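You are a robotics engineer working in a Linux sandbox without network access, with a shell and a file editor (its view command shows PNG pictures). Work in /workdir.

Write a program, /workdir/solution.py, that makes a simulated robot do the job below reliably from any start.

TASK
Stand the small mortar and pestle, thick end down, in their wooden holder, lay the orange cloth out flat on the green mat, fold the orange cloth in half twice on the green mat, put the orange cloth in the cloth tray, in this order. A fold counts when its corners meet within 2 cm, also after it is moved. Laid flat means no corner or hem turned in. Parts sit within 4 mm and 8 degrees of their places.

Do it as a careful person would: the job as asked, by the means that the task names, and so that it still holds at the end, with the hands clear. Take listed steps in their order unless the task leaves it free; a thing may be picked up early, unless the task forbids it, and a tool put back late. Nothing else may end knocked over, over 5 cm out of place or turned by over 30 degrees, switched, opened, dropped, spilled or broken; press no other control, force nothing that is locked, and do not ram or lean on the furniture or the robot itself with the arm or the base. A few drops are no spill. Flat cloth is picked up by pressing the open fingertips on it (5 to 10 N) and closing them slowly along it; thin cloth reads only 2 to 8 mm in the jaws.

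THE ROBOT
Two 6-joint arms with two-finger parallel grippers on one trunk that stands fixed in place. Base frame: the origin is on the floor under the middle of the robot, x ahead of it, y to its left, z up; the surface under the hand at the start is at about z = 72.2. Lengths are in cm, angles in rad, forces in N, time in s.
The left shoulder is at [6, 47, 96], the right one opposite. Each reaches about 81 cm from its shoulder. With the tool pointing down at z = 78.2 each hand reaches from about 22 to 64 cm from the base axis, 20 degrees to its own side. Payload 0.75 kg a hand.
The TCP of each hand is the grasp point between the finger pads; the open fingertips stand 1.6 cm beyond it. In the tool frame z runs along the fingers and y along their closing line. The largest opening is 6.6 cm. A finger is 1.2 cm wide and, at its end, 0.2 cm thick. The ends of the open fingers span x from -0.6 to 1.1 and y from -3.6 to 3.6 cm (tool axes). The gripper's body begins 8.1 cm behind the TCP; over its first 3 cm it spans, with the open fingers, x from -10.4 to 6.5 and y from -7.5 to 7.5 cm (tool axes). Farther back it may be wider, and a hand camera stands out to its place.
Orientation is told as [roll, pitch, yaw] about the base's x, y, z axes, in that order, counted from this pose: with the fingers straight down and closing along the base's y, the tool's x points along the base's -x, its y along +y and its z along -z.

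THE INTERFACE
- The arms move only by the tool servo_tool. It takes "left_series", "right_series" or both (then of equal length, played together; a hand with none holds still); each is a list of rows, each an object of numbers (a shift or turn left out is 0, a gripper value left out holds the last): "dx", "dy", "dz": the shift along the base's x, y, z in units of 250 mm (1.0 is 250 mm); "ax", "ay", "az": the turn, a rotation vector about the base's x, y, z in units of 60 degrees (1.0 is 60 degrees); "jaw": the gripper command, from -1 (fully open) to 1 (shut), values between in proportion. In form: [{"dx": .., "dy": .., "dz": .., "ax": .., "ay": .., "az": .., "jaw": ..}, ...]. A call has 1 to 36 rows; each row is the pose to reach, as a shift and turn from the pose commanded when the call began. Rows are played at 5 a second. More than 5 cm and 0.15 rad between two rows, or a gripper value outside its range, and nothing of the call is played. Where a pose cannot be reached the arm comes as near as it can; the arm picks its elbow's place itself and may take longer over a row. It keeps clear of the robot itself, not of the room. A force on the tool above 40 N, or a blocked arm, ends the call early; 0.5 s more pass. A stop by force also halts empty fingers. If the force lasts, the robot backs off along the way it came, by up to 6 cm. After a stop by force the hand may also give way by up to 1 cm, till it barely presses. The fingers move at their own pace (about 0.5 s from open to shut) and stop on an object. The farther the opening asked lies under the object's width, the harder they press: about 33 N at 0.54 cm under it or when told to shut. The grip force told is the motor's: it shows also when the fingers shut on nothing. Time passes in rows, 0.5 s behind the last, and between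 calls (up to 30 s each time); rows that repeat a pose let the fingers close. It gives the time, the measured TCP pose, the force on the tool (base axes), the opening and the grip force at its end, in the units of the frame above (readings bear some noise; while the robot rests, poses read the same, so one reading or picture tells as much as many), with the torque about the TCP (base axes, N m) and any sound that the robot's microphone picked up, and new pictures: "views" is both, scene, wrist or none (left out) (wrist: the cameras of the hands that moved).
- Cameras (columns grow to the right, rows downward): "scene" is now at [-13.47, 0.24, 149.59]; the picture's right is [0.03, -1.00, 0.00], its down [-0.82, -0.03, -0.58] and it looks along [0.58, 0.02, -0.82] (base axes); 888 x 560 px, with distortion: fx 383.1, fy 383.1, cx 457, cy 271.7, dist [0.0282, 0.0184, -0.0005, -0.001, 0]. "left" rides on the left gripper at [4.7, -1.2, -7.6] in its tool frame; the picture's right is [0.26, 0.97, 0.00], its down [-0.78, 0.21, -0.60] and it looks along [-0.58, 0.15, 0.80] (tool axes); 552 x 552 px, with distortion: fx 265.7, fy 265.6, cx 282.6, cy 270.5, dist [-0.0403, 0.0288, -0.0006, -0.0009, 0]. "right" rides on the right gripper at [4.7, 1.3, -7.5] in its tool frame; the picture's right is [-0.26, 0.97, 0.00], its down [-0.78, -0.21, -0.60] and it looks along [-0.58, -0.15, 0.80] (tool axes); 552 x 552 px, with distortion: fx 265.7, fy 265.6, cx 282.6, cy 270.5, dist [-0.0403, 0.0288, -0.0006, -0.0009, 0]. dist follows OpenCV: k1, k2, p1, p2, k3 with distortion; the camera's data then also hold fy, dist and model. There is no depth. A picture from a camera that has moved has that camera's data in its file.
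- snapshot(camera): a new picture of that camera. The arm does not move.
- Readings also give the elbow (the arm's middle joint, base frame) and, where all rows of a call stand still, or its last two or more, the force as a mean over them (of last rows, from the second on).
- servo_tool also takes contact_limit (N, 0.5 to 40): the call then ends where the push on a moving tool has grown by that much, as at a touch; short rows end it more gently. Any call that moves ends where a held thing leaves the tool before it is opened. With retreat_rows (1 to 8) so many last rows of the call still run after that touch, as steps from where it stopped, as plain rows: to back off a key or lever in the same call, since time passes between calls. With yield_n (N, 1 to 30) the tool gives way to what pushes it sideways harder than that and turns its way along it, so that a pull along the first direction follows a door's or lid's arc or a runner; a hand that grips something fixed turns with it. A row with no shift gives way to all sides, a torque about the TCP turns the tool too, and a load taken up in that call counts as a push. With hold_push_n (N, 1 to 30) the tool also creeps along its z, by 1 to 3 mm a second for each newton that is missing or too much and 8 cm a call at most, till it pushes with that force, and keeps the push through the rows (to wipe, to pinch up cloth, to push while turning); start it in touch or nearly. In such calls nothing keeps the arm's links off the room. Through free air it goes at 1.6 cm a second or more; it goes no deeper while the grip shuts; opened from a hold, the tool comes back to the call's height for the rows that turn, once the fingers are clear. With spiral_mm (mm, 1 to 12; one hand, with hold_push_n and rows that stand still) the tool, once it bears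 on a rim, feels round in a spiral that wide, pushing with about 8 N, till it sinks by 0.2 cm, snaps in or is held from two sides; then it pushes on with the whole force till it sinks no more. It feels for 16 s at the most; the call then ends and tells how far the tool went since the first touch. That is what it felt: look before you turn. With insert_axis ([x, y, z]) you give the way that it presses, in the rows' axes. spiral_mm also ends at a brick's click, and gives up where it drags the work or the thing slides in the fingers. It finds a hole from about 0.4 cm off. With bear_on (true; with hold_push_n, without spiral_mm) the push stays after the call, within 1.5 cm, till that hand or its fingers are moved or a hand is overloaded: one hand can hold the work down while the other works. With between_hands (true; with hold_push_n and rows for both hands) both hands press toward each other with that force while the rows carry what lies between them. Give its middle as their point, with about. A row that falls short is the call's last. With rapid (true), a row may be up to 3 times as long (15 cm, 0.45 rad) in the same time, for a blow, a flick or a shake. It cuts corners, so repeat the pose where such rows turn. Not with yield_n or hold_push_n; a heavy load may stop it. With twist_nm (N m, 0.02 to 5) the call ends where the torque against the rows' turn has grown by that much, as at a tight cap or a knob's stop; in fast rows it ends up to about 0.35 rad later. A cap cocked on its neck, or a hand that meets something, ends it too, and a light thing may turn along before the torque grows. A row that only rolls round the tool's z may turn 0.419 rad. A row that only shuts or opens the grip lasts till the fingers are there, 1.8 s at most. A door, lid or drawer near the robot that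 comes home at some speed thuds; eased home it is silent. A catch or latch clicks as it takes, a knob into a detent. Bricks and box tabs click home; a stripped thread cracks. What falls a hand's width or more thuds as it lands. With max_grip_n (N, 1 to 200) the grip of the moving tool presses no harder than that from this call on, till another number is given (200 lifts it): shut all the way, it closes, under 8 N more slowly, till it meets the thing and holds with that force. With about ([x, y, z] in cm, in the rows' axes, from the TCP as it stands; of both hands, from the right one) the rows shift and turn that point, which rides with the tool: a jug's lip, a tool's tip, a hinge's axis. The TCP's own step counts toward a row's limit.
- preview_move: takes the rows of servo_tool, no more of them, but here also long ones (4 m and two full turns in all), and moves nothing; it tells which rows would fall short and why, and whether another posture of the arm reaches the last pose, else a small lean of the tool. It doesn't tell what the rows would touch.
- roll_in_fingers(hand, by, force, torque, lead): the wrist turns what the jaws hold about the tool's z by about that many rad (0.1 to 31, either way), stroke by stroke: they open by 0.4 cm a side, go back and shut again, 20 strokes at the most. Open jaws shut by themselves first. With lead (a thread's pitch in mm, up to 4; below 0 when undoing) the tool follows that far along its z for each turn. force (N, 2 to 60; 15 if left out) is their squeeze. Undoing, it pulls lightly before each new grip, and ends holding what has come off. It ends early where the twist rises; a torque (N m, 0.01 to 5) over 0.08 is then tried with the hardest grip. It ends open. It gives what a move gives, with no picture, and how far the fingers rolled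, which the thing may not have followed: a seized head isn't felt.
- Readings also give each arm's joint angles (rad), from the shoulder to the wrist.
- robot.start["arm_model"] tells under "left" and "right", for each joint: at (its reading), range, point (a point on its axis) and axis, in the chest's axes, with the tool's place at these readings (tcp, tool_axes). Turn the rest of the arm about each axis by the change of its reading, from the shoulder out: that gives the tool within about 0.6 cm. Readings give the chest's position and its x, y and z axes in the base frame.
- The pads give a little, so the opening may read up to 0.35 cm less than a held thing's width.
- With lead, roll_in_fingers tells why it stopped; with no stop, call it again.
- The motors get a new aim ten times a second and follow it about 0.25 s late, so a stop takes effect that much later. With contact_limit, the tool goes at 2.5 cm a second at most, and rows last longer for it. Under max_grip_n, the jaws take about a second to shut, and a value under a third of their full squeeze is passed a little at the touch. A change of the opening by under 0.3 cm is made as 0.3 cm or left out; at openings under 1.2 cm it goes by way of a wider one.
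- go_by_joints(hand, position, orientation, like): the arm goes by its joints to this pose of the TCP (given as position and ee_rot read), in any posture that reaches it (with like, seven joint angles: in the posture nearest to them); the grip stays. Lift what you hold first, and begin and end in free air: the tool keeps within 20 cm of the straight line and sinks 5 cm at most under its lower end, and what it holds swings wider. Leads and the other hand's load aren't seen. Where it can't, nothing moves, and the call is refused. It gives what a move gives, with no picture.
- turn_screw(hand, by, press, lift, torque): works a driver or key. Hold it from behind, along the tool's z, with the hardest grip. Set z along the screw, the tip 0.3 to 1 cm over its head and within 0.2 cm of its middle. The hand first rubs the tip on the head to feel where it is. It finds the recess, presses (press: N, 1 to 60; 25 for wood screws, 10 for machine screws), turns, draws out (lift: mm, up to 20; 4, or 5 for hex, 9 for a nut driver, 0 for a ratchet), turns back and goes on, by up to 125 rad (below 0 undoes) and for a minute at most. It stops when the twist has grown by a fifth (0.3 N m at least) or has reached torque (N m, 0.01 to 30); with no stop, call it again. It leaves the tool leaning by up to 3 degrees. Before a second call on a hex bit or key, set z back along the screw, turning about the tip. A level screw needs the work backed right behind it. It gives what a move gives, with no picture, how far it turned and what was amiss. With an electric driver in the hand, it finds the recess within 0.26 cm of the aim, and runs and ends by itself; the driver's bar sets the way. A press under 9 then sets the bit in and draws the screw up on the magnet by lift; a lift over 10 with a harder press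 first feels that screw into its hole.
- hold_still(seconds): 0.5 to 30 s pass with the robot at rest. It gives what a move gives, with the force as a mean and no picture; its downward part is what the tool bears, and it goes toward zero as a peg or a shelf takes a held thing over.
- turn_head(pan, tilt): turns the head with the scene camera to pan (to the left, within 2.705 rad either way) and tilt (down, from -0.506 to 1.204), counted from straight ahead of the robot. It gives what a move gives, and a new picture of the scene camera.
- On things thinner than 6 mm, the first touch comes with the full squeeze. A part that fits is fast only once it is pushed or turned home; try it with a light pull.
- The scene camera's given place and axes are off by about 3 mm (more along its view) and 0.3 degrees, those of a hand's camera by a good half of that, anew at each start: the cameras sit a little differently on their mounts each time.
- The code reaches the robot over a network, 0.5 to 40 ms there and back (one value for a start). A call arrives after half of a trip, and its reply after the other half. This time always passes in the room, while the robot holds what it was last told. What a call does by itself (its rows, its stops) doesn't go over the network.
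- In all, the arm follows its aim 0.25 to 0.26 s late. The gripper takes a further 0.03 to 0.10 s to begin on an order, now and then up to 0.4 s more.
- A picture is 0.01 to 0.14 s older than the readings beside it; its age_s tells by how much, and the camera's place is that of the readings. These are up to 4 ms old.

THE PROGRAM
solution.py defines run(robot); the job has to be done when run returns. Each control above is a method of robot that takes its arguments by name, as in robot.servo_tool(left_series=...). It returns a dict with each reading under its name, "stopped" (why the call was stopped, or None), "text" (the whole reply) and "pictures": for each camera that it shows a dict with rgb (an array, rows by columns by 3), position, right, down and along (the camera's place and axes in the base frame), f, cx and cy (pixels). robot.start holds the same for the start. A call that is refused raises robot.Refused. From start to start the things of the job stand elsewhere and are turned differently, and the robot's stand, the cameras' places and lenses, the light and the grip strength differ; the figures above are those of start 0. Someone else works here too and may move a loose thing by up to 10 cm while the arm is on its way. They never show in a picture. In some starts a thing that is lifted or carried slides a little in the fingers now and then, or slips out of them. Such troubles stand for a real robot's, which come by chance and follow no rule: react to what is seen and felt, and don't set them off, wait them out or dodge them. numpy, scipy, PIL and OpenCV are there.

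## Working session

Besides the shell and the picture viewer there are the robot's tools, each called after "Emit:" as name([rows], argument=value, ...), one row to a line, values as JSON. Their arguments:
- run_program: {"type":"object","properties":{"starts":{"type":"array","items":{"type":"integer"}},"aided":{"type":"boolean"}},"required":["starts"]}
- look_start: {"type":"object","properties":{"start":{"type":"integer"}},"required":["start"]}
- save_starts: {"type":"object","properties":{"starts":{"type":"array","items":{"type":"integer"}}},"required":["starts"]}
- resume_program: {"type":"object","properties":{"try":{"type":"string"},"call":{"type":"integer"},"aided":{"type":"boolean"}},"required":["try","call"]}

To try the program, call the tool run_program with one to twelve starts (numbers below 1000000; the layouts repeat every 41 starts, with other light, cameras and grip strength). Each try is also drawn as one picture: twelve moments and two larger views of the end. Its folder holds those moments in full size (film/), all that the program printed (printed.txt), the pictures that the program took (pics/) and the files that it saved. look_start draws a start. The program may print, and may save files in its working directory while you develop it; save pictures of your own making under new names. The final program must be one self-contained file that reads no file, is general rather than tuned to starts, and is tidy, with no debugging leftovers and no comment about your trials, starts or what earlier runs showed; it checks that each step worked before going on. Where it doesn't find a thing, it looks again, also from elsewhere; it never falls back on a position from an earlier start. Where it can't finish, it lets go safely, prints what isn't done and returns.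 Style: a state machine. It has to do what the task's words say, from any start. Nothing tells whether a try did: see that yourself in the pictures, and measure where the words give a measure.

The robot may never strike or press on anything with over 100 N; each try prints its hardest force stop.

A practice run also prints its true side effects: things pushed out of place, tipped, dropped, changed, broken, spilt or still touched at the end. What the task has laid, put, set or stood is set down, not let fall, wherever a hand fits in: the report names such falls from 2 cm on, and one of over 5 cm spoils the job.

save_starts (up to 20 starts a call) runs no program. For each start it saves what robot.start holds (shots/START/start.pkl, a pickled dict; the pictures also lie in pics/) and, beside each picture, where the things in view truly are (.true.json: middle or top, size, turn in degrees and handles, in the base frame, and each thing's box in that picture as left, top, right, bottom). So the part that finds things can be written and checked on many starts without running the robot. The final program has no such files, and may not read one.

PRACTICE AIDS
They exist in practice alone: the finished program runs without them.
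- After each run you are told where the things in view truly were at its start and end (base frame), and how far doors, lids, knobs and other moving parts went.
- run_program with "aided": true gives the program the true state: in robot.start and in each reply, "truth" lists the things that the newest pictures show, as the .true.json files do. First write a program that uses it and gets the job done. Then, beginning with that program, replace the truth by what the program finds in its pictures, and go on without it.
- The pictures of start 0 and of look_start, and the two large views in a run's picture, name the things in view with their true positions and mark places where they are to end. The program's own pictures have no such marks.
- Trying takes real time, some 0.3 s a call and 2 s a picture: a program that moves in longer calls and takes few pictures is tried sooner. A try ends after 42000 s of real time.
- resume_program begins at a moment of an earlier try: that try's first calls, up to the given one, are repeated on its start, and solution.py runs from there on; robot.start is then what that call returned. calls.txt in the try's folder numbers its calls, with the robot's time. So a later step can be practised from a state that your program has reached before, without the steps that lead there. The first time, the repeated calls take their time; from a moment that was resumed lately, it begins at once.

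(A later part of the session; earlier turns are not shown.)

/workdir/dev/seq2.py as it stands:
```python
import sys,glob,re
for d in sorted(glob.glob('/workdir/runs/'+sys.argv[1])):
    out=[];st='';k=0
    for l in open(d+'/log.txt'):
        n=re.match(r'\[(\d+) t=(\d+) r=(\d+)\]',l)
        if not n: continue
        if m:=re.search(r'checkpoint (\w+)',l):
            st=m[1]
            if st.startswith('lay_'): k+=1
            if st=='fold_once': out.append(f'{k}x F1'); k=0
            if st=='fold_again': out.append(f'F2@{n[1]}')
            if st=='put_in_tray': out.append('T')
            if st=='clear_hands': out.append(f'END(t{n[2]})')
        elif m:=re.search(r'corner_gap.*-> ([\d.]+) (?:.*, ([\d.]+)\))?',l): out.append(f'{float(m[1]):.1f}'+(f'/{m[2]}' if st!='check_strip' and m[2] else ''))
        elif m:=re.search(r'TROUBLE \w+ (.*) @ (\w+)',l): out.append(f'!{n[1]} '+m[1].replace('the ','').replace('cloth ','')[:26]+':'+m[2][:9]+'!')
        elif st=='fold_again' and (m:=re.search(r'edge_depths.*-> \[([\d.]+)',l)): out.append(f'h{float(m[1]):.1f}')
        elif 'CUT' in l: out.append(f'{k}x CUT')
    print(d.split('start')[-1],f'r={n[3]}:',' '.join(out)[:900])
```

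Emit:
run_program(starts=[102,103,104,105,106,107,108,109,110,111,142,143], aided=true)

```text
start 102: the program ran to its end; ended at 599 s after 389 calls; force stops 0; side effects: none; picture: runs/103_start102/film.png
truly, at the start (base frame, cm): small cream mortar middle [24.1, 23.9, 73.7], turned -65.0 degrees; small cream pestle middle [27.2, 35.9, 75.5], turned 177.0 degrees; orange cloth middle [41.9, 26.8, 74.2], its own corners [[48.6, 24.5, 72.1], [41.2, 18.8, 72.1], [41.8, 22.3, 78.5], [40.5, 40.5, 72.1]], 23% lying open; green mat top [36.5, -7.0, 72.2], turned -90.0 degrees; cloth tray top [40.0, -39.5, 72.4], turned -90.0 degrees; cloth tray middle [40.0, -39.5, 73.2], turned -90.0 degrees; wooden mortar holder middle [23.0, -38.5, 73.7], turned -90.0 degrees; leaflet middle [71.1, -4.0, 85.3], turned 90.0 degrees
truly, at the end (base frame, cm): small cream mortar middle [22.8, -34.4, 74.5], turned -77.0 degrees; small cream pestle middle [22.7, -43.3, 76.3], turned 156.0 degrees; orange cloth middle [39.5, -40.1, 72.8], its own corners [[31.6, -33.7, 72.7], [30.8, -33.9, 72.5], [30.7, -33.8, 72.7], [31.0, -33.4, 72.7]], 26% lying open; green mat top [36.5, -7.0, 72.2], turned -90.0 degrees; cloth tray top [40.0, -39.5, 72.4], turned -90.0 degrees; wooden mortar holder middle [22.8, -38.5, 73.7], turned -90.0 degrees; cloth tray middle [40.0, -39.5, 73.2], turned -90.0 degrees

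start 103: the program ran to its end; ended at 635 s after 405 calls; force stops 0; side effects: none; picture: runs/103_start103/film.png
truly, at the start (base frame, cm): small cream mortar middle [32.0, 36.7, 73.7], turned -96.0 degrees; small cream pestle middle [23.7, 37.1, 75.5], turned -73.0 degrees; orange cloth middle [48.7, 45.0, 74.2], its own corners [[55.9, 42.3, 72.3], [49.0, 36.3, 72.1], [49.4, 40.2, 80.1], [50.8, 58.2, 72.1]], 23% lying open; green mat top [41.5, 8.0, 72.2], turned -90.0 degrees; cloth tray top [45.0, -24.5, 72.4], turned -90.0 degrees; wooden mortar holder middle [28.0, -23.5, 73.7], turned -90.0 degrees; cloth tray middle [45.0, -24.5, 73.2], turned -90.0 degrees
truly, at the end (base frame, cm): small cream mortar middle [27.9, -19.5, 74.5], turned -98.0 degrees; small cream pestle middle [27.8, -28.5, 76.3], turned -72.0 degrees; orange cloth middle [45.9, -24.7, 72.4], its own corners [[38.7, -17.3, 72.9], [38.3, -17.1, 72.2], [38.2, -17.2, 72.1], [38.8, -17.4, 73.1]], 25% lying open; green mat top [41.5, 8.0, 72.2], turned -90.0 degrees; cloth tray top [51.5, -42.6, 72.4], turned -85.0 degrees; wooden mortar holder middle [27.9, -23.7, 73.7], turned -91.0 degrees; cloth tray middle [51.5, -42.6, 73.2], turned -85.0 degrees

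start 104: the program ran to its end; ended at 825 s after 492 calls; force stops 0; side effects: none; picture: runs/103_start104/film.png
truly, at the start (base frame, cm): small cream mortar middle [27.4, 37.4, 73.7], turned -82.0 degrees; small cream pestle middle [31.6, 47.9, 75.5], turned 177.0 degrees; orange cloth middle [47.9, 44.7, 74.2], its own corners [[54.5, 42.7, 72.1], [48.3, 34.3, 72.1], [47.2, 45.9, 79.7], [47.5, 57.7, 72.1]], 23% lying open; green mat top [41.5, 8.0, 72.2], turned -90.0 degrees; cloth tray top [45.0, -24.5, 72.4], turned -90.0 degrees; wooden mortar holder middle [28.0, -23.5, 73.7], turned -90.0 degrees; cloth tray middle [45.0, -24.5, 73.2], turned -90.0 degrees
truly, at the end (base frame, cm): small cream mortar middle [27.8, -19.7, 74.5], turned -91.0 degrees; small cream pestle middle [27.7, -28.7, 76.3], turned 179.0 degrees; orange cloth middle [44.7, -26.0, 72.8], its own corners [[36.3, -20.0, 72.6], [35.9, -20.4, 72.5], [35.8, -19.8, 73.1], [35.9, -19.6, 72.6]], 26% lying open; green mat top [41.5, 8.0, 72.2], turned -90.0 degrees; cloth tray top [45.0, -24.5, 72.4], turned -90.0 degrees; wooden mortar holder middle [27.8, -24.0, 73.7], turned -91.0 degrees; cloth tray middle [45.0, -24.5, 73.2], turned -90.0 degrees

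start 105: the program ran to its end; ended at 3547 s after 1720 calls; force stops 1, the hardest at 40 N; side effects: none; picture: runs/103_start105/film.png
truly, at the start (base frame, cm): small cream mortar middle [23.4, 31.2, 73.7], turned -99.0 degrees; small cream pestle middle [24.2, 42.8, 75.5], turned 47.0 degrees; orange cloth middle [39.4, 36.1, 74.1], its own corners [[46.3, 33.0, 72.1], [38.9, 25.6, 72.1], [33.5, 34.7, 74.4], [41.8, 49.3, 72.1]], 20% lying open; green mat top [36.5, 3.0, 72.2], turned -90.0 degrees; cloth tray top [40.0, -29.5, 72.4], turned -90.0 degrees; wooden mortar holder middle [23.0, -28.5, 73.7], turned -90.0 degrees; cloth tray middle [40.0, -29.5, 73.2], turned -90.0 degrees
truly, at the end (base frame, cm): small cream mortar middle [23.1, -24.2, 74.5], turned -112.0 degrees; small cream pestle middle [23.1, -33.3, 76.3], turned 51.0 degrees; orange cloth middle [40.4, 4.5, 73.9], its own corners [[29.0, 10.9, 72.3], [36.2, -0.1, 73.1], [36.0, -4.3, 73.0], [31.0, 6.9, 72.3]], 27% lying open; green mat top [36.5, 3.0, 72.2], turned -90.0 degrees; cloth tray top [42.8, -30.6, 72.4], turned -94.0 degrees; wooden mortar holder middle [23.0, -28.5, 73.7], turned -90.0 degrees; cloth tray middle [42.8, -30.6, 73.2], turned -94.0 degrees

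start 106: the program ran to its end; ended at 1117 s after 600 calls; force stops 0; side effects: none; picture: runs/103_start106/film.png
truly, at the start (base frame, cm): small cream mortar middle [26.5, 34.6, 73.7], turned -98.0 degrees; small cream pestle middle [31.6, 43.9, 75.5], turned 171.0 degrees; orange cloth middle [44.3, 43.6, 74.3], its own corners [[50.4, 43.7, 72.6], [44.3, 34.5, 72.1], [38.8, 43.2, 73.4], [43.5, 56.9, 72.1]], 20% lying open; green mat top [41.5, 8.0, 72.2], turned -90.0 degrees; cloth tray top [45.0, -24.5, 72.4], turned -90.0 degrees; wooden mortar holder middle [28.0, -23.5, 73.7], turned -90.0 degrees; cloth tray middle [45.0, -24.5, 73.2], turned -90.0 degrees
truly, at the end (base frame, cm): small cream mortar middle [28.2, -18.9, 74.5], turned -98.0 degrees; small cream pestle middle [28.2, -27.9, 76.3], turned 173.0 degrees; orange cloth middle [46.0, -23.4, 72.8], its own corners [[39.2, -15.7, 73.8], [39.8, -14.8, 73.1], [39.6, -15.0, 73.1], [39.6, -15.1, 73.5]], 26% lying open; green mat top [41.5, 8.0, 72.2], turned -90.0 degrees; cloth tray top [45.0, -24.5, 72.4], turned -90.0 degrees; wooden mortar holder middle [28.2, -23.2, 73.7], turned -91.0 degrees; cloth tray middle [45.0, -24.5, 73.2], turned -90.0 degrees

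start 107: the program ran to its end; ended at 633 s after 417 calls; force stops 0; side effects: none; picture: runs/103_start107/film.png
truly, at the start (base frame, cm): small cream mortar middle [22.4, 32.0, 73.7], turned -85.0 degrees; small cream pestle middle [27.9, 29.2, 75.5], turned 91.0 degrees; orange cloth middle [40.1, 38.3, 74.0], its own corners [[45.6, 35.0, 72.1], [37.1, 31.1, 72.1], [50.0, 36.7, 74.7], [42.9, 52.0, 72.1]], 27% lying open; green mat top [36.5, 3.0, 72.2], turned -90.0 degrees; cloth tray top [40.0, -29.5, 72.4], turned -90.0 degrees; wooden mortar holder middle [23.0, -28.5, 73.7], turned -90.0 degrees; cloth tray middle [40.0, -29.5, 73.2], turned -90.0 degrees
truly, at the end (base frame, cm): small cream mortar middle [23.2, -24.0, 74.5], turned -89.0 degrees; small cream pestle middle [23.4, -32.9, 76.3], turned 92.0 degrees; orange cloth middle [39.8, -30.9, 72.9], its own corners [[30.6, -25.5, 73.5], [30.6, -26.2, 72.5], [30.8, -26.0, 72.6], [30.6, -25.4, 72.7]], 26% lying open; green mat top [36.5, 3.0, 72.2], turned -90.0 degrees; cloth tray top [39.9, -29.6, 72.4], turned -90.0 degrees; wooden mortar holder middle [23.3, -28.2, 73.7], turned -90.0 degrees; cloth tray middle [39.9, -29.6, 73.2], turned -90.0 degrees

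start 108: the program ran to its end; ended at 861 s after 510 calls; force stops 0; side effects: none; picture: runs/103_start108/film.png
truly, at the start (base frame, cm): small cream mortar middle [30.4, 38.4, 73.7], turned -175.0 degrees; small cream pestle middle [36.5, 48.8, 75.5], turned 119.0 degrees; orange cloth middle [45.7, 37.7, 74.0], its own corners [[51.0, 32.7, 72.9], [42.3, 31.0, 72.1], [45.5, 35.7, 80.7], [52.6, 50.1, 72.1]], 24% lying open; green mat top [41.5, 3.0, 72.2], turned -90.0 degrees; cloth tray top [45.0, -29.5, 72.4], turned -90.0 degrees; wooden mortar holder middle [28.0, -28.5, 73.7], turned -90.0 degrees; cloth tray middle [45.0, -29.5, 73.2], turned -90.0 degrees
truly, at the end (base frame, cm): small cream mortar middle [28.0, -24.1, 74.5], turned -179.0 degrees; small cream pestle middle [28.0, -33.0, 76.3], turned 119.0 degrees; orange cloth middle [45.6, -30.3, 72.9], its own corners [[37.9, -23.1, 73.0], [38.4, -23.2, 73.3], [38.4, -23.3, 73.5], [37.5, -22.7, 73.0]], 25% lying open; green mat top [41.5, 3.0, 72.2], turned -90.0 degrees; cloth tray top [44.7, -29.8, 72.4], turned -90.0 degrees; wooden mortar holder middle [28.1, -28.2, 73.7], turned -90.0 degrees; cloth tray middle [44.7, -29.8, 73.2], turned -90.0 degrees

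start 109: the program ran to its end; ended at 941 s after 543 calls; force stops 0; side effects: none; picture: runs/103_start109/film.png
truly, at the start (base frame, cm): small cream mortar middle [29.4, 37.3, 73.7], turned -62.0 degrees; small cream pestle middle [24.2, 47.9, 75.5], turned 59.0 degrees; orange cloth middle [46.8, 40.9, 74.4], its own corners [[53.6, 37.8, 72.6], [46.1, 33.1, 72.1], [43.5, 36.6, 76.5], [49.0, 53.4, 72.1]], 20% lying open; green mat top [41.5, 8.0, 72.2], turned -90.0 degrees; cloth tray top [45.0, -24.5, 72.4], turned -90.0 degrees; wooden mortar holder middle [28.0, -23.5, 73.7], turned -90.0 degrees; cloth tray middle [45.0, -24.5, 73.2], turned -90.0 degrees
truly, at the end (base frame, cm): small cream mortar middle [28.2, -19.1, 74.5], turned -61.0 degrees; small cream pestle middle [27.9, -28.2, 76.3], turned -152.0 degrees; orange cloth middle [45.2, -25.0, 72.8], its own corners [[37.4, -17.5, 72.5], [37.5, -17.6, 72.7], [38.7, -17.2, 73.0], [37.4, -17.9, 72.8]], 26% lying open; green mat top [41.5, 8.0, 72.2], turned -90.0 degrees; cloth tray top [45.0, -24.5, 72.4], turned -90.0 degrees; wooden mortar holder middle [28.0, -23.3, 73.7], turned -91.0 degrees; cloth tray middle [45.0, -24.5, 73.2], turned -90.0 degrees

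start 110: the program ran to its end; ended at 1382 s after 740 calls; force stops 0; side effects: none; picture: runs/103_start110/film.png
truly, at the start (base frame, cm): small cream mortar middle [24.0, 21.6, 73.7], turned 74.0 degrees; small cream pestle middle [30.7, 38.6, 75.5], turned -105.0 degrees; orange cloth middle [41.3, 28.0, 74.2], its own corners [[47.6, 24.4, 72.1], [39.8, 19.8, 72.1], [38.5, 30.0, 77.9], [43.3, 41.9, 72.1]], 22% lying open; green mat top [36.5, -7.0, 72.2], turned -90.0 degrees; cloth tray top [40.0, -39.5, 72.4], turned -90.0 degrees
truly, at the end (base frame, cm): small cream mortar middle [23.1, -34.3, 74.5], turned 74.0 degrees; small cream pestle middle [23.0, -43.2, 76.3], turned -105.0 degrees; orange cloth middle [40.7, -40.0, 72.8], its own corners [[34.1, -32.3, 73.0], [33.4, -32.2, 73.5], [33.0, -32.2, 72.7], [34.0, -32.5, 73.8]], 27% lying open; green mat top [36.5, -7.0, 72.2], turned -90.0 degrees; cloth tray top [40.0, -39.5, 72.4], turned -90.0 degrees; wooden mortar holder middle [23.1, -38.4, 73.7], turned -90.0 degrees; cloth tray middle [40.0, -39.5, 73.2], turned -90.0 degrees

start 111: the program ran to its end; ended at 2625 s after 1314 calls; force stops 0; side effects: none; picture: runs/103_start111/film.png
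truly, at the start (base frame, cm): small cream mortar middle [30.8, 37.9, 73.7], turned -80.0 degrees; small cream pestle middle [25.8, 45.3, 75.5], turned -67.0 degrees; orange cloth middle [44.9, 42.1, 74.1], its own corners [[51.0, 38.2, 72.1], [42.0, 34.8, 72.1], [40.7, 42.4, 78.9], [50.4, 54.6, 72.2]], 21% lying open; green mat top [41.5, 8.0, 72.2], turned -90.0 degrees; wooden mortar holder middle [28.0, -23.5, 73.7], turned -90.0 degrees; cloth tray middle [45.0, -24.5, 73.2], turned -90.0 degrees
truly, at the end (base frame, cm): small cream mortar middle [27.9, -19.0, 74.5], turned -80.0 degrees; small cream pestle middle [28.0, -28.2, 76.3], turned -65.0 degrees; orange cloth middle [46.0, -23.4, 72.8], its own corners [[39.6, -15.5, 73.7], [39.6, -14.9, 73.1], [39.8, -14.7, 73.2], [39.8, -14.9, 73.3]], 26% lying open; green mat top [41.5, 8.0, 72.2], turned -90.0 degrees; cloth tray top [45.0, -24.5, 72.4], turned -90.0 degrees; wooden mortar holder middle [28.0, -23.3, 73.7], turned -90.0 degrees; cloth tray middle [45.0, -24.5, 73.2], turned -90.0 degrees

start 142: the program ran to its end; ended at 882 s after 490 calls; force stops 0; side effects: none; picture: runs/103_start142/film.png
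truly, at the start (base frame, cm): small cream mortar middle [31.7, 38.6, 73.7], turned -101.0 degrees; small cream pestle middle [24.6, 43.0, 75.5], turned 28.0 degrees; orange cloth middle [49.9, 42.3, 74.0], its own corners [[54.8, 37.2, 72.1], [45.3, 35.6, 72.1], [49.2, 44.4, 76.5], [55.6, 54.3, 72.1]], 24% lying open; green mat top [41.5, 8.0, 72.2], turned -90.0 degrees; cloth tray top [45.0, -24.5, 72.4], turned -90.0 degrees; wooden mortar holder middle [28.0, -23.5, 73.7], turned -90.0 degrees; cloth tray middle [45.0, -24.5, 73.2], turned -90.0 degrees
truly, at the end (base frame, cm): small cream mortar middle [28.1, -19.3, 74.5], turned -96.0 degrees; small cream pestle middle [28.0, -28.2, 76.3], turned 17.0 degrees; orange cloth middle [45.7, -25.1, 72.8], its own corners [[38.8, -17.3, 73.1], [38.3, -17.2, 72.6], [38.1, -17.4, 72.6], [38.3, -18.2, 73.2]], 24% lying open; green mat top [41.5, 8.0, 72.2], turned -90.0 degrees; cloth tray top [45.1, -24.7, 72.4], turned -89.0 degrees; wooden mortar holder middle [28.1, -23.4, 73.7], turned -90.0 degrees; cloth tray middle [45.1, -24.7, 73.2], turned -89.0 degrees

start 143: the program ran to its end; ended at 643 s after 422 calls; force stops 0; side effects: none; picture: runs/103_start143/film.png
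truly, at the start (base frame, cm): small cream mortar middle [24.1, 23.9, 73.7], turned -65.0 degrees; small cream pestle middle [27.2, 35.9, 75.5], turned 177.0 degrees; orange cloth middle [41.9, 26.8, 74.2], its own corners [[48.6, 24.5, 72.1], [41.2, 18.8, 72.1], [41.8, 22.3, 78.5], [40.5, 40.5, 72.1]], 23% lying open; green mat top [36.5, -7.0, 72.2], turned -90.0 degrees; cloth tray top [40.0, -39.5, 72.4], turned -90.0 degrees; leaflet middle [71.1, -4.0, 85.3], turned 90.0 degrees; cloth tray middle [40.0, -39.5, 73.2], turned -90.0 degrees; wooden mortar holder middle [23.0, -38.5, 73.7], turned -90.0 degrees
truly, at the end (base frame, cm): small cream mortar middle [22.8, -34.4, 74.5], turned -63.0 degrees; small cream pestle middle [22.5, -43.5, 76.3], turned 178.0 degrees; orange cloth middle [39.9, -39.6, 72.7], its own corners [[31.1, -33.9, 73.5], [31.2, -33.1, 72.7], [31.5, -33.2, 72.6], [31.3, -33.3, 72.5]], 26% lying open; green mat top [36.5, -7.0, 72.2], turned -90.0 degrees; cloth tray top [40.0, -39.5, 72.4], turned -90.0 degrees; wooden mortar holder middle [22.7, -38.7, 73.7], turned -91.0 degrees; cloth tray middle [40.0, -39.5, 73.2], turned -90.0 degrees
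```

```bash
cd /workdir; python3 dev/seq2.py '103*'; grep -n -A40 "checkpoint put_in_tray" runs/103_start103/log.txt | cut -c1-250
```

```text
102 r=1488: !120 pestle slipped out of fing:relay_pie! 3x F1 1.0 1.1 F2@293 h1.3 0.7/0.9 0.8/0.9 T 0.9/0.9 END(t596)
103 r=1579: !46 mortar is not where it was:relay_pie! 4x F1 1.2 0.5 F2@312 h0.0 1.2/1.1 0.9/1.1 T 1.1/1.2 END(t632)
104 r=2067: 6x F1 1.9 1x F1 1.4 1.5 F2@397 h0.5 0.8/0.8 0.7/0.8 T 0.4/0.9 END(t822)
105 r=9436: !50 mortar slipped out of fing:relay_pie! 4x F1 2.7 2x F1 1.8 1.8 10x F1 0.9 1.0 F2@872 h0.8 1.9/1.9 !1003 hands cannot slide from wh:spread! 12x F1 1.1 1.7 3x F1 0.9 1.0 F2@1437 h0.5 0.8/0.9 0.7/0.9 T 2.4/2.4 6x F1 1.3 0.7 F2@1685 !1710 stopped in row 5 (left han:fold_agai! 1x CUT
106 r=3065: !243 slipped out of fingers:lay_from_! 13x F1 0.6 1.7 2x F1 0.5 0.7 F2@504 h0.5 1.4/1.3 1.0/1.3 T 1.4/1.3 END(t1114)
107 r=1531: !89 mortar slipped out of fing:seat_piec! 4x F1 1.2 0.9 F2@322 h0.7 0.4/1.2 1.2/1.2 T 0.2/1.2 END(t630)
108 r=2093: !46 mortar is not where it was:relay_pie! 7x F1 0.8 0.9 F2@413 h0.9 1.1/1.1 1.1/1.1 T 1.7/1.2 END(t857)
109 r=2295: !270 is not where it was:spread! 7x F1 0.7 1.9 1x F1 0.8 1.1 F2@445 h0.7 1.1/1.5 1.5/1.5 T 0.9/1.5 END(t938)
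110 r=3526: 6x F1 2.1 5x F1 2.8 1x F1 1.4 1.6 1x F1 0.9 0.9 F2@646 h0.2 1.1/1.1 0.9/1.1 T 1.7/1.5 END(t1379)
111 r=7551: !551 there is no room to take c:spread! 19x F1 1.1 0.8 F2@789 h0.5 2.2/2.6 13x F1 2.1 2x F1 0.7 0.9 F2@1221 h0.1 1.1/1.0 0.9/1.0 T 1.0/1.0 END(t2622)
142 r=2407: !212 there is no room to take c:spread! 10x F1 1.5 1.3 F2@395 h0.4 1.5/1.0 1.3/1.0 T 1.6/1.2 END(t879)
143 r=1630: !48 mortar is not where it was:relay_pie! 4x F1 1.0 0.8 F2@321 h0.1 1.2/1.2 1.3/1.2 T 1.3/1.2 END(t640)
270:[372 t=576 r=1415] checkpoint put_in_tray
271-[374 t=580 r=1420]   find_tray   -> [[44.33, -24.39], -0.04] 
272-[375 t=580 r=1421] LOOK 243 [[15.47, 16.13, 15.24, 15.7], [-0.35, -0.64, -0.53, -0.32]] ([[42.0, 6.5, 73.0], [41.9, 6.9, 72.4], [41.8, 7.0, 72.3], [41.8, 6.3, 73.2]], 0.26, 74.1)
273-[375 t=580 r=1421] PAIRS [(1, 2, 0.1, -0.1, 0.1), (0, 2, 0.2, -0.5, 0.7), (3, 2, 0.0, -0.7, 0.9)] 1.1
274-[379 t=590 r=1453]   twirl   [35.06, -1.84] [35.48, 0.43] 1.12 -> None 
275-[381 t=594 r=1462]   tip_near   [39.57, -9.79] -> [41.1, -9.52] 
276-[383 t=598 r=1465]   tip_near   [41.1, -9.52] -> [40.0, -9.65] 
277-[386 t=608 r=1512]   work_fingers  [3.7, 3.24, 2.78, 2.31, 1.85, 1.39, 0.92, 0.46, 0.0] 5.0 -> None ([('r', 0.86, None)], [3.0])
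278-[387 t=610 r=1519]   take_hems   [('P', 'r', [40.09, -7.89], [0.37, -0.93], -0.02, 1)] -> None 
279-[388 t=614 r=1550]   carry  -> None [('r', 0.29, None)]
280-[390 t=617 r=1561] checkpoint check_tray
281-[392 t=620 r=1565] LOOK 242 [[16.15, 14.81, 15.81, 15.61], [-0.75, -0.3, -0.34, -0.68]] ([[38.7, -17.3, 72.9], [38.3, -17.1, 72.2], [38.2, -17.2, 72.1], [38.8, -17.4, 73.1]], 0.25, 75.0)
282-[392 t=620 r=1565] PAIRS [(1, 2, 0.1, 0.1, 0.1), (0, 2, 0.5, -0.1, 0.8), (3, 2, 0.6, -0.2, 1.0)] 1.2
283-[392 t=620 r=1565] checkpoint check_corners
284-[395 t=624 r=1568]   edge_depths  [37.4, -16.89] [-1.0, 0.03, -0.06, 1.0] -> [1.05, 0.7] 
285-[395 t=624 r=1568]   layer_ends   [36.69, -31.68, 52.84, -31.39, 51.61, -16.63, 35.81, -16.1] 3 -> [37.47, -17.13, 37.65, -16.99, 38.49, -17.63] 
286-[395 t=624 r=1568]   corner_gap [37.47, -17.13, 37.65, -16.99, 38.49, -17.63] [] -> 1.14 ([(1, 2, 0.1, 0.1, 0.1), (0, 2, 0.5, -0.1, 0.8), (3, 2, 0.6, -0.2, 1.0)], 1.2)
287-[395 t=624 r=1568] checkpoint check_holder
288-[399 t=629 r=1573]   find_circle  [27.24, -19.59, 72.8] 1.4 [2.28, 3.3] [0.0, 0.0] -> [0.96, [27.24, -19.51]] [([27.9, -19.5, 74.5], 0), ([27.8, -28.5, 76.3], 0), ([27.9, -23.7, 73.7], 0)]
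289-[399 t=629 r=1573]   find_circle  [27.24, -19.59, 72.8] 1.4 [2.28, 3.3] [0.0, 0.0] -> [0.96, [27.28, -19.39]] [([27.9, -19.5, 74.5], 0), ([27.8, -28.5, 76.3], 0), ([27.9, -23.7, 73.7], 0)]
290-[399 t=629 r=1573]   find_circle  [27.24, -19.59, 72.8] 1.4 [2.28, 3.3] [0.25, 0.0] -> [0.89, [27.24, -19.51]] [([27.9, -19.5, 74.5], 0), ([27.8, -28.5, 76.3], 0), ([27.9, -23.7, 73.7], 0)]
291-[399 t=629 r=1573]   find_circle  [27.24, -19.59, 72.8] 1.4 [2.28, 3.3] [0.25, 0.0] -> [0.91, [27.28, -19.39]] [([27.9, -19.5, 74.5], 0), ([27.8, -28.5, 76.3], 0), ([27.9, -23.7, 73.7], 0)]
292-[399 t=629 r=1573]   find_circle  [27.24, -19.59, 72.8] 1.4 [2.28, 3.3] [0.18, 0.18] -> [0.87, [27.32, -19.43]] [([27.9, -19.5, 74.5], 0), ([27.8, -28.5, 76.3], 0), ([27.9, -23.7, 73.7], 0)]
293-[399 t=629 r=1573]   find_circle  [27.24, -19.59, 72.8] 1.4 [2.28, 3.3] [0.18, 0.18] -> [0.9, [27.28, -19.39]] [([27.9, -19.5, 74.5], 0), ([27.8, -28.5, 76.3], 0), ([27.9, -23.7, 73.7], 0)]
294-[399 t=629 r=1573]   find_circle  [27.24, -19.59, 72.8] 1.4 [2.28, 3.3] [0.0, 0.25] -> [0.76, [27.28, -19.35]] [([27.9, -19.5, 74.5], 0), ([27.8, -28.5, 76.3], 0), ([27.9, -23.7, 73.7], 0)]
295-[399 t=629 r=1573]   find_circle  [27.24, -19.59, 72.8] 1.4 [2.28, 3.3] [0.0, 0.25] -> [0.89, [27.28, -19.39]] [([27.9, -19.5, 74.5], 0), ([27.8, -28.5, 76.3], 0), ([27.9, -23.7, 73.7], 0)]
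296-[399 t=629 r=1573]   find_circle  [27.24, -19.59, 72.8] 1.4 [2.28, 3.3] [-0.18, 0.18] -> [0.69, [27.36, -19.63]] [([27.9, -19.5, 74.5], 0), ([27.8, -28.5, 76.3], 0), ([27.9, -23.7, 73.7], 0)]
297-[399 t=629 r=1573]   find_circle  [27.24, -19.59, 72.8] 1.4 [2.28, 3.3] [-0.18, 0.18] -> [0.88, [27.24, -19.39]] [([27.9, -19.5, 74.5], 0), ([27.8, -28.5, 76.3], 0), ([27.9, -23.7, 73.7], 0)]
298-[399 t=629 r=1573]   find_circle  [27.24, -19.59, 72.8] 1.4 [2.28, 3.3] [-0.25, 0.0] -> [0.77, [27.32, -19.55]] [([27.9, -19.5, 74.5], 0), ([27.8, -28.5, 76.3], 0), ([27.9, -23.7, 73.7], 0)]
299-[399 t=629 r=1573]   find_circle  [27.24, -19.59, 72.8] 1.4 [2.28, 3.3] [-0.25, 0.0] -> [0.85, [27.32, -19.43]] [([27.9, -19.5, 74.5], 0), ([27.8, -28.5, 76.3], 0), ([27.9, -23.7, 73.7], 0)]
300-[399 t=629 r=1573]   find_circle  [27.24, -19.59, 72.8] 1.4 [2.28, 3.3] [-0.18, -0.18] -> [0.9, [27.24, -19.51]] [([27.9, -19.5, 74.5], 0), ([27.8, -28.5, 76.3], 0), ([27.9, -23.7, 73.7], 0)]
301-[399 t=629 r=1573]   find_circle  [27.24, -19.59, 72.8] 1.4 [2.28, 3.3] [-0.18, -0.18] -> [0.68, [27.44, -19.27]] [([27.9, -19.5, 74.5], 0), ([27.8, -28.5, 76.3], 0), ([27.9, -23.7, 73.7], 0)]
302-[399 t=629 r=1573]   find_circle  [27.24, -19.59, 72.8] 1.4 [2.28, 3.3] [-0.0, -0.25] -> [0.92, [27.28, -19.51]] [([27.9, -19.5, 74.5], 0), ([27.8, -28.5, 76.3], 0), ([27.9, -23.7, 73.7], 0)]
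303-[399 t=629 r=1573]   find_circle  [27.24, -19.59, 72.8] 1.4 [2.28, 3.3] [-0.0, -0.25] -> [0.71, [27.24, -19.39]] [([27.9, -19.5, 74.5], 0), ([27.8, -28.5, 76.3], 0), ([27.9, -23.7, 73.7], 0)]
304-[399 t=629 r=1573]   find_circle  [27.24, -19.59, 72.8] 1.4 [2.28, 3.3] [0.18, -0.18] -> [0.92, [27.28, -19.51]] [([27.9, -19.5, 74.5], 0), ([27.8, -28.5, 76.3], 0), ([27.9, -23.7, 73.7], 0)]
305-[399 t=629 r=1573]   find_circle  [27.24, -19.59, 72.8] 1.4 [2.28, 3.3] [0.18, -0.18] -> [0.82, [27.24, -19.31]] [([27.9, -19.5, 74.5], 0), ([27.8, -28.5, 76.3], 0), ([27.9, -23.7, 73.7], 0)]
306-[399 t=629 r=1573]   seated_at ['', '']  mortar -> [27.26, -19.45] 
307-[403 t=632 r=1577]   find_circle  [27.26, -28.35, 72.8] 1.4 [-0.55, 7.0] [0.0, 0.0] -> [0.91, [27.22, -28.47]] [([27.9, -19.5, 74.5], 0), ([27.8, -28.5, 76.3], 0), ([27.9, -23.7, 73.7], 0)]
308-[403 t=632 r=1577]   find_circle  [27.26, -28.35, 72.8] 1.4 [-0.55, 7.0] [0.0, 0.0] -> [0.92, [27.26, -28.47]] [([27.9, -19.5, 74.5], 0), ([27.8, -28.5, 76.3], 0), ([27.9, -23.7, 73.7], 0)]
309-[403 t=632 r=1577]   seated_at ['', '']  pestle -> [27.24, -28.47] 
310-[403 t=632 r=1577] checkpoint clear_hands
```

View /workdir/runs/103_start103/film.png

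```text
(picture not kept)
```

```bash
cd /workdir; cat dev/e41.py; cat dev/harness.py; cat src/30_bench.py; sed -n 385,392p runs/103_start103/calls.txt | cut -c1-200
```

```text
def main(robot):
    job,name=restore('/workdir/runs/098_start217/ck/054.pkl')
    state=getattr(job,name); n=0
    while state and state.__name__!='judge_cloth' and n<16: state=job.step(state); n+=1

# ---- development harness
import pickle as _pk, time as _tm, os as _os, glob as _gl, builtins as _bi, traceback as _tb
np.set_printoptions(precision=2, suppress=True, linewidth=200)
class Spy:
    def __init__(s, robot):
        s._r=robot; s.start=robot.start; s.Refused=robot.Refused; s.n=0; s.last=robot.start; s.truth=robot.start.get('truth')
        s.f=open('log.txt','w'); s.t0=_tm.time(); _os.makedirs('v',exist_ok=True); s.rig=None
    def say(s,*a):
        _bi.print(f"[{s.n} t={s.last.get('time_s',0):.0f} r={_tm.time()-s.t0:.0f}]",*a,file=s.f,flush=True)
    def __getattr__(s,name):
        def call(**kw):
            s.n+=1
            rep=getattr(s._r,name)(**kw); s.last={**s.last,'truth':None,**rep}
            if rep.get('truth'): s.truth=rep['truth']
            if rep.get('stopped'): s.say('STOPPED',rep['stopped'])
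            for l in rep['text'].split('\n'):
                if not l.startswith(('taken','stopped in','stops so','time_s','left_','right_','chest','head','left joints','right joints')) and l.strip(): s.say('TEXT',l[:200])
            with open('trace.txt','a') as f:
                _bi.print(s.n,name,rep.get('time_s'),*[f"| {h[0]} {rep.get(h+'_position')} F{rep.get(h+'_contact_force')} w{rep.get(h+'_grip_width')}" for h in HANDS if h+'_series' in kw],kw.get('camera',''),file=f)
            return rep
        return call
    def thing(s,name):
        return next((t for t in (s.truth or []) if name in t['name']),None)
SPY=None
NOTHING=None
def say(*a):
    if SPY: SPY.say(*a)
_look=Rig.look
def _spy_look(self,camera):
    v=_look(self,camera)
    d=dict(v.__dict__); d['rgb']=cv2.imencode('.png',v.rgb[...,::-1],[cv2.IMWRITE_PNG_COMPRESSION,1])[1]
    d['truth']=SPY.last.get('truth'); d['hands']={h:(a.measured(),a.width) for h,a in self.arms.items()}
    _pk.dump(d,open(f'v/{SPY.n:03d}_{camera}.pkl','wb'))
    return v
Rig.look=_spy_look
class _P(_pk.Pickler):
    def persistent_id(s,o):
        if isinstance(o,Spy): return 'SPY'
        if '<locals>' in getattr(o,'__qualname__',''): return 'NOTHING'
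        if isinstance(o,Piece): return o.name.upper()
        if isinstance(o,type) and globals().get(o.__name__) is o and o.__module__==Rig.__module__: return o.__name__
class _U(_pk.Unpickler):
    def persistent_load(s,k): return globals()[k]
def _key(rep): return '%s_%s_%s'%(*[ '%.0f'%sum(x*w for x,w in zip(rep[h+'_position'],(1,1,1))) for h in HANDS], '%.3f'%rep['head pan, tilt'][0])
def checkpoint(obj,tag):
    _os.makedirs('ck',exist_ok=True)
    _P(open(f'ck/{SPY.n:03d}.pkl','wb')).dump(obj); say('checkpoint',tag)
def restore(path):
    return _U(open(path,'rb')).load()
def run(robot):
    global SPY
    SPY=Spy(robot)
    try: main(SPY)
    except Exception:
        say(_tb.format_exc()[-900:]); _bi.print(_tb.format_exc()[-90:])
    say('end')
# ---------------------------------------------------------------- room for the hands

def hand_points(hand_pose, opening):
    """Points on the outside of a hand: fingers, rail, camera and the bracket opposite it."""
    half = opening / 2
    side = [(x, half + 0.3, 1.6) for x in (-0.5, 1.1)] + [(x, half + 0.9, -1.0) for x in (-1.0, 1.3)]
    side += [(x, half + 2.2, -7.0) for x in (-1.5, 1.5)] + [(x, 7.5, z) for x in (-2, 2) for z in (-8.1, -10)]
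    side += [(6.5, 3, -8.1), (5.5, 3, -6.8), (6.5, 3, -12), (-10.4, 2.5, -9), (-10.4, 2.5, -13), (-6, 2.5, -9)]
    points = np.vstack([side, np.array(side) * (1, -1, 1)])
    return hand_pose[:3] + (points - FINGERTIP) @ tool_axes(hand_pose).T


def hands_apart(poses):
    first, second = (hand_points(hand_pose, FULL_OPENING) for hand_pose in poses)
    crossed = (first - second).mean(0)[:2] @ (poses[0] - poses[1])[:2] <= 0
    return norm(first[:, None] - second).min() > 4.5 and not crossed


class Bench:
    """What is known to stand on the table, as boxes of middle, yaw, half sizes and top."""

    def __init__(self, mat):
        self.mat = mat
        self.boxes = {"mat": (mat[:2], mat[2], MAT_HALF, 0.0)}
        self.seated = set()

    def gap(self, name, xy):
        """How far places lie outside a thing's box."""
        if name not in self.boxes:
            return np.full(np.shape(xy)[:-1], np.inf)
        middle, yaw, half, _ = self.boxes[name]
        return (np.abs(turned(np.asarray(xy)[..., :2] - middle, -yaw)) - half).max(-1)

    def covers(self, name, xy, margin):
        return self.gap(name, xy) < margin

    def floor(self, xy):
        """The height at which things stand in these places."""
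        height = np.where(self.covers("mat", xy, 0), MAT_Z, TABLE_Z)
        for name, level in (("holder", HOLDER_FLOOR), ("tray", TRAY_FLOOR)):
            height = np.where(self.covers(name, xy, 0), level, height)
        return height

    def seat(self, piece):
        """Where the foot of a piece stands in the holder."""
        middle, yaw = self.boxes["holder"][:2]
        return np.r_[middle + piece.seat_offset * heading(yaw), HOLDER_FLOOR]

    def circle_at(self, piece):
        """The circle that shows at a piece's seat."""
        return piece.top_circle if piece in self.seated else piece.seat_circle

    def seat_seen(self, piece, xy):
        middle, *rest = self.boxes["holder"]
        self.boxes["holder"] = (middle + xy - self.seat(piece)[:2], *rest)

    def skyline(self, places, margin, ignoring):
        """Heights along a way that clear everything near it, with one rise and one fall."""
        tops = np.max([self.covers(name, places, margin) * box[3]
                       for name, box in self.boxes.items() if name != ignoring], 0, initial=MAT_Z)
        return np.minimum(np.maximum.accumulate(tops), np.maximum.accumulate(tops[::-1])[::-1])

    def has_room(self, hand_pose, opening, ignoring=("cloth",), spare=0.0):
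        points = hand_points(hand_pose, opening)
        x, _, z = points.T
        blocked = (x < DECK_X + spare) & (z < DECK_Z)
        blocked |= x > self.mat[0] + MAT_HALF[0] + np.where(z < MAT_Z + 4, 4, 6.5) - spare
        blocked |= (z < MAT_Z + 1.5) & (norm(points - hand_pose[:3]) > 7)
        for name, box in self.boxes.items():
            if name not in ignoring:
                blocked |= self.covers(name, points, 0.7 + spare) & (z < box[3] + 0.7)
        return not blocked.any()


def parked(hand):
    return pose((28, 44 * SIDE[hand]), 98, -0.3 * SIDE[hand])


def reachable(rig, paths):
    return {hand: [rig.arms[hand].within_reach(each) for each in np.atleast_2d(path)] for hand, path in paths.items()}


def travel(rig, paths, **options):
    """A move that nothing should stop."""
    stopped = rig.move(reachable(rig, paths), **options)
    if stopped:
        raise Trouble(stopped)


def holds(rig, hand, least_width=0.01):
    return rig.arms[hand].opening == 0 and rig.arms[hand].width > least_width


def withdraw(rig, hands=HANDS):
    """Takes open hands up and out of the scene camera's view."""
    paths = {}
    for hand in hands:
        now = rig.arms[hand].goal
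        if norm(now - parked(hand)) > 0.5:
            paths[hand] = [backed_off(now, np.clip(82 - now[2], 0, 9)), parked(hand)]
    if paths:
        travel(rig, paths)


385 600.1 s servo_tool
386 608.2 s servo_tool
387 609.7 s servo_tool
388 614.2 s servo_tool
389 615.5 s servo_tool
390 617.3 s servo_tool
391 620.0 s servo_tool
392 620.0 s snapshot
```

```bash
cd /workdir; grep -n "^def \|^class " src/20_mat.py src/40_pieces.py src/45_stand.py; sed -n '/^def find_tray/,/^$/p' src/*.py; grep -n "TRAY_" src/[2-4]*.py
```

```text
src/20_mat.py:6:def disk(radius):
src/20_mat.py:10:def sample(image, pixels, method=cv2.INTER_LINEAR):
src/20_mat.py:18:def grid_round(middle, half, step, z):
src/20_mat.py:24:def channels(view, blur=0.8):
src/20_mat.py:28:def outlines(mask, least_area):
src/20_mat.py:35:def resampled(points, count=None):
src/20_mat.py:45:def fit_line(points):
src/20_mat.py:51:def crossing(first, second):
src/20_mat.py:61:def green_mask(view):
src/20_mat.py:67:def find_mat(view):
src/20_mat.py:79:def mat_corners(mat, inset):
src/20_mat.py:84:def line_peak(offsets, profile, scale):
src/20_mat.py:100:def mat_lines(view, mat):
src/20_mat.py:131:def fingertip_corners(brightness, outline):
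src/20_mat.py:148:def table_tints(view, mat):
src/20_mat.py:157:class Calibration:
src/40_pieces.py:12:class Piece:
src/40_pieces.py:43:def outline_scores(view, grid, outline, feature, weights):
src/40_pieces.py:55:def slopes(level):
src/40_pieces.py:60:def dark_bands(level):
src/40_pieces.py:64:def circle_scores(view, grid, circle, slope=(0.0, 0.0)):
src/40_pieces.py:71:def best_of(grid, scores):
src/40_pieces.py:76:def find_circle(view, near, reach, circle, slope=(0.0, 0.0)):
src/40_pieces.py:82:def find_holder(view, bench):
src/40_pieces.py:98:def find_tray(view, bench):
src/40_pieces.py:110:def clear_of_fingers(view):
src/40_pieces.py:122:def plan_of(view, z):
src/40_pieces.py:129:def stone_map(view, bench):
src/40_pieces.py:143:def silhouette(view, points):
src/40_pieces.py:147:def stone_score(sights, piece, foot, axis):
src/40_pieces.py:159:def fit_piece(sights, piece, foot, axis, freedoms):
src/40_pieces.py:176:def seek_piece(sights, bench, piece, near, axes, freedoms, lift=0.0):
src/40_pieces.py:192:def bowl_near(views, foot):
src/40_pieces.py:200:def spot_pieces(views, bench, near, least_score):
src/40_pieces.py:220:def still_there(view, bench, piece, foot, axis):
src/40_pieces.py:229:def seated_at(views, bench, piece):
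src/45_stand.py:8:def lookout(hand, place, aside=0.0):
src/45_stand.py:12:def views_round(rig, place):
src/45_stand.py:25:def best_hold(rig, bench, hand, piece, foot, axis, cant):
src/45_stand.py:49:def way_over(bench, piece, start, end, hanging):
src/45_stand.py:56:def plan_transfer(rig, bench, hand, piece, source, target):
src/45_stand.py:69:def pick_up(rig, bench, hand, piece, place, hold):
src/45_stand.py:90:def convey(rig, bench, hand, piece, end, hanging):
src/45_stand.py:102:def set_down(rig, hand, hold, rim):
src/45_stand.py:115:def let_go(rig, hand, opening):
src/45_stand.py:123:def drag_mortar(rig, bench, hand, foot):
src/45_stand.py:145:def unload(rig, hand):
def find_tray(view, bench):
    """Middle and yaw of the tray, from the shade on its four walls."""
    grid = grid_round(bench.mat[:2] - (0, 30), (15, 15), 0.25, (TRAY_RIM + TRAY_FLOOR) / 2)
    walls = (MAT_NORMALS[:, None] + np.linspace(-0.9, 0.9, 30)[:, None] * left_of(MAT_NORMALS)[:, None]) * TRAY_HALF
    fits = []
    for yaw in np.linspace(-0.56, 0.56, 29):
        sides = [outline_scores(view, grid, turned(0.97 * wall, yaw), dark_bands, 1.0) for wall in walls]
        fits.append((*best_of(grid, np.abs(np.prod(sides, 0)) ** 0.25), yaw))
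    score, middle, yaw = max(fits, key=lambda fit: fit[0])
    return (middle, yaw) if score > 0.3 else None

src/30_bench.py:40:        for name, level in (("holder", HOLDER_FLOOR), ("tray", TRAY_FLOOR)):
src/40_pieces.py:7:TRAY_HALF = np.array([10.05, 10.3])
src/40_pieces.py:8:TRAY_FLOOR = 72.4
src/40_pieces.py:9:TRAY_RIM = 74.5
src/40_pieces.py:100:    grid = grid_round(bench.mat[:2] - (0, 30), (15, 15), 0.25, (TRAY_RIM + TRAY_FLOOR) / 2)
src/40_pieces.py:101:    walls = (MAT_NORMALS[:, None] + np.linspace(-0.9, 0.9, 30)[:, None] * left_of(MAT_NORMALS)[:, None]) * TRAY_HALF
```

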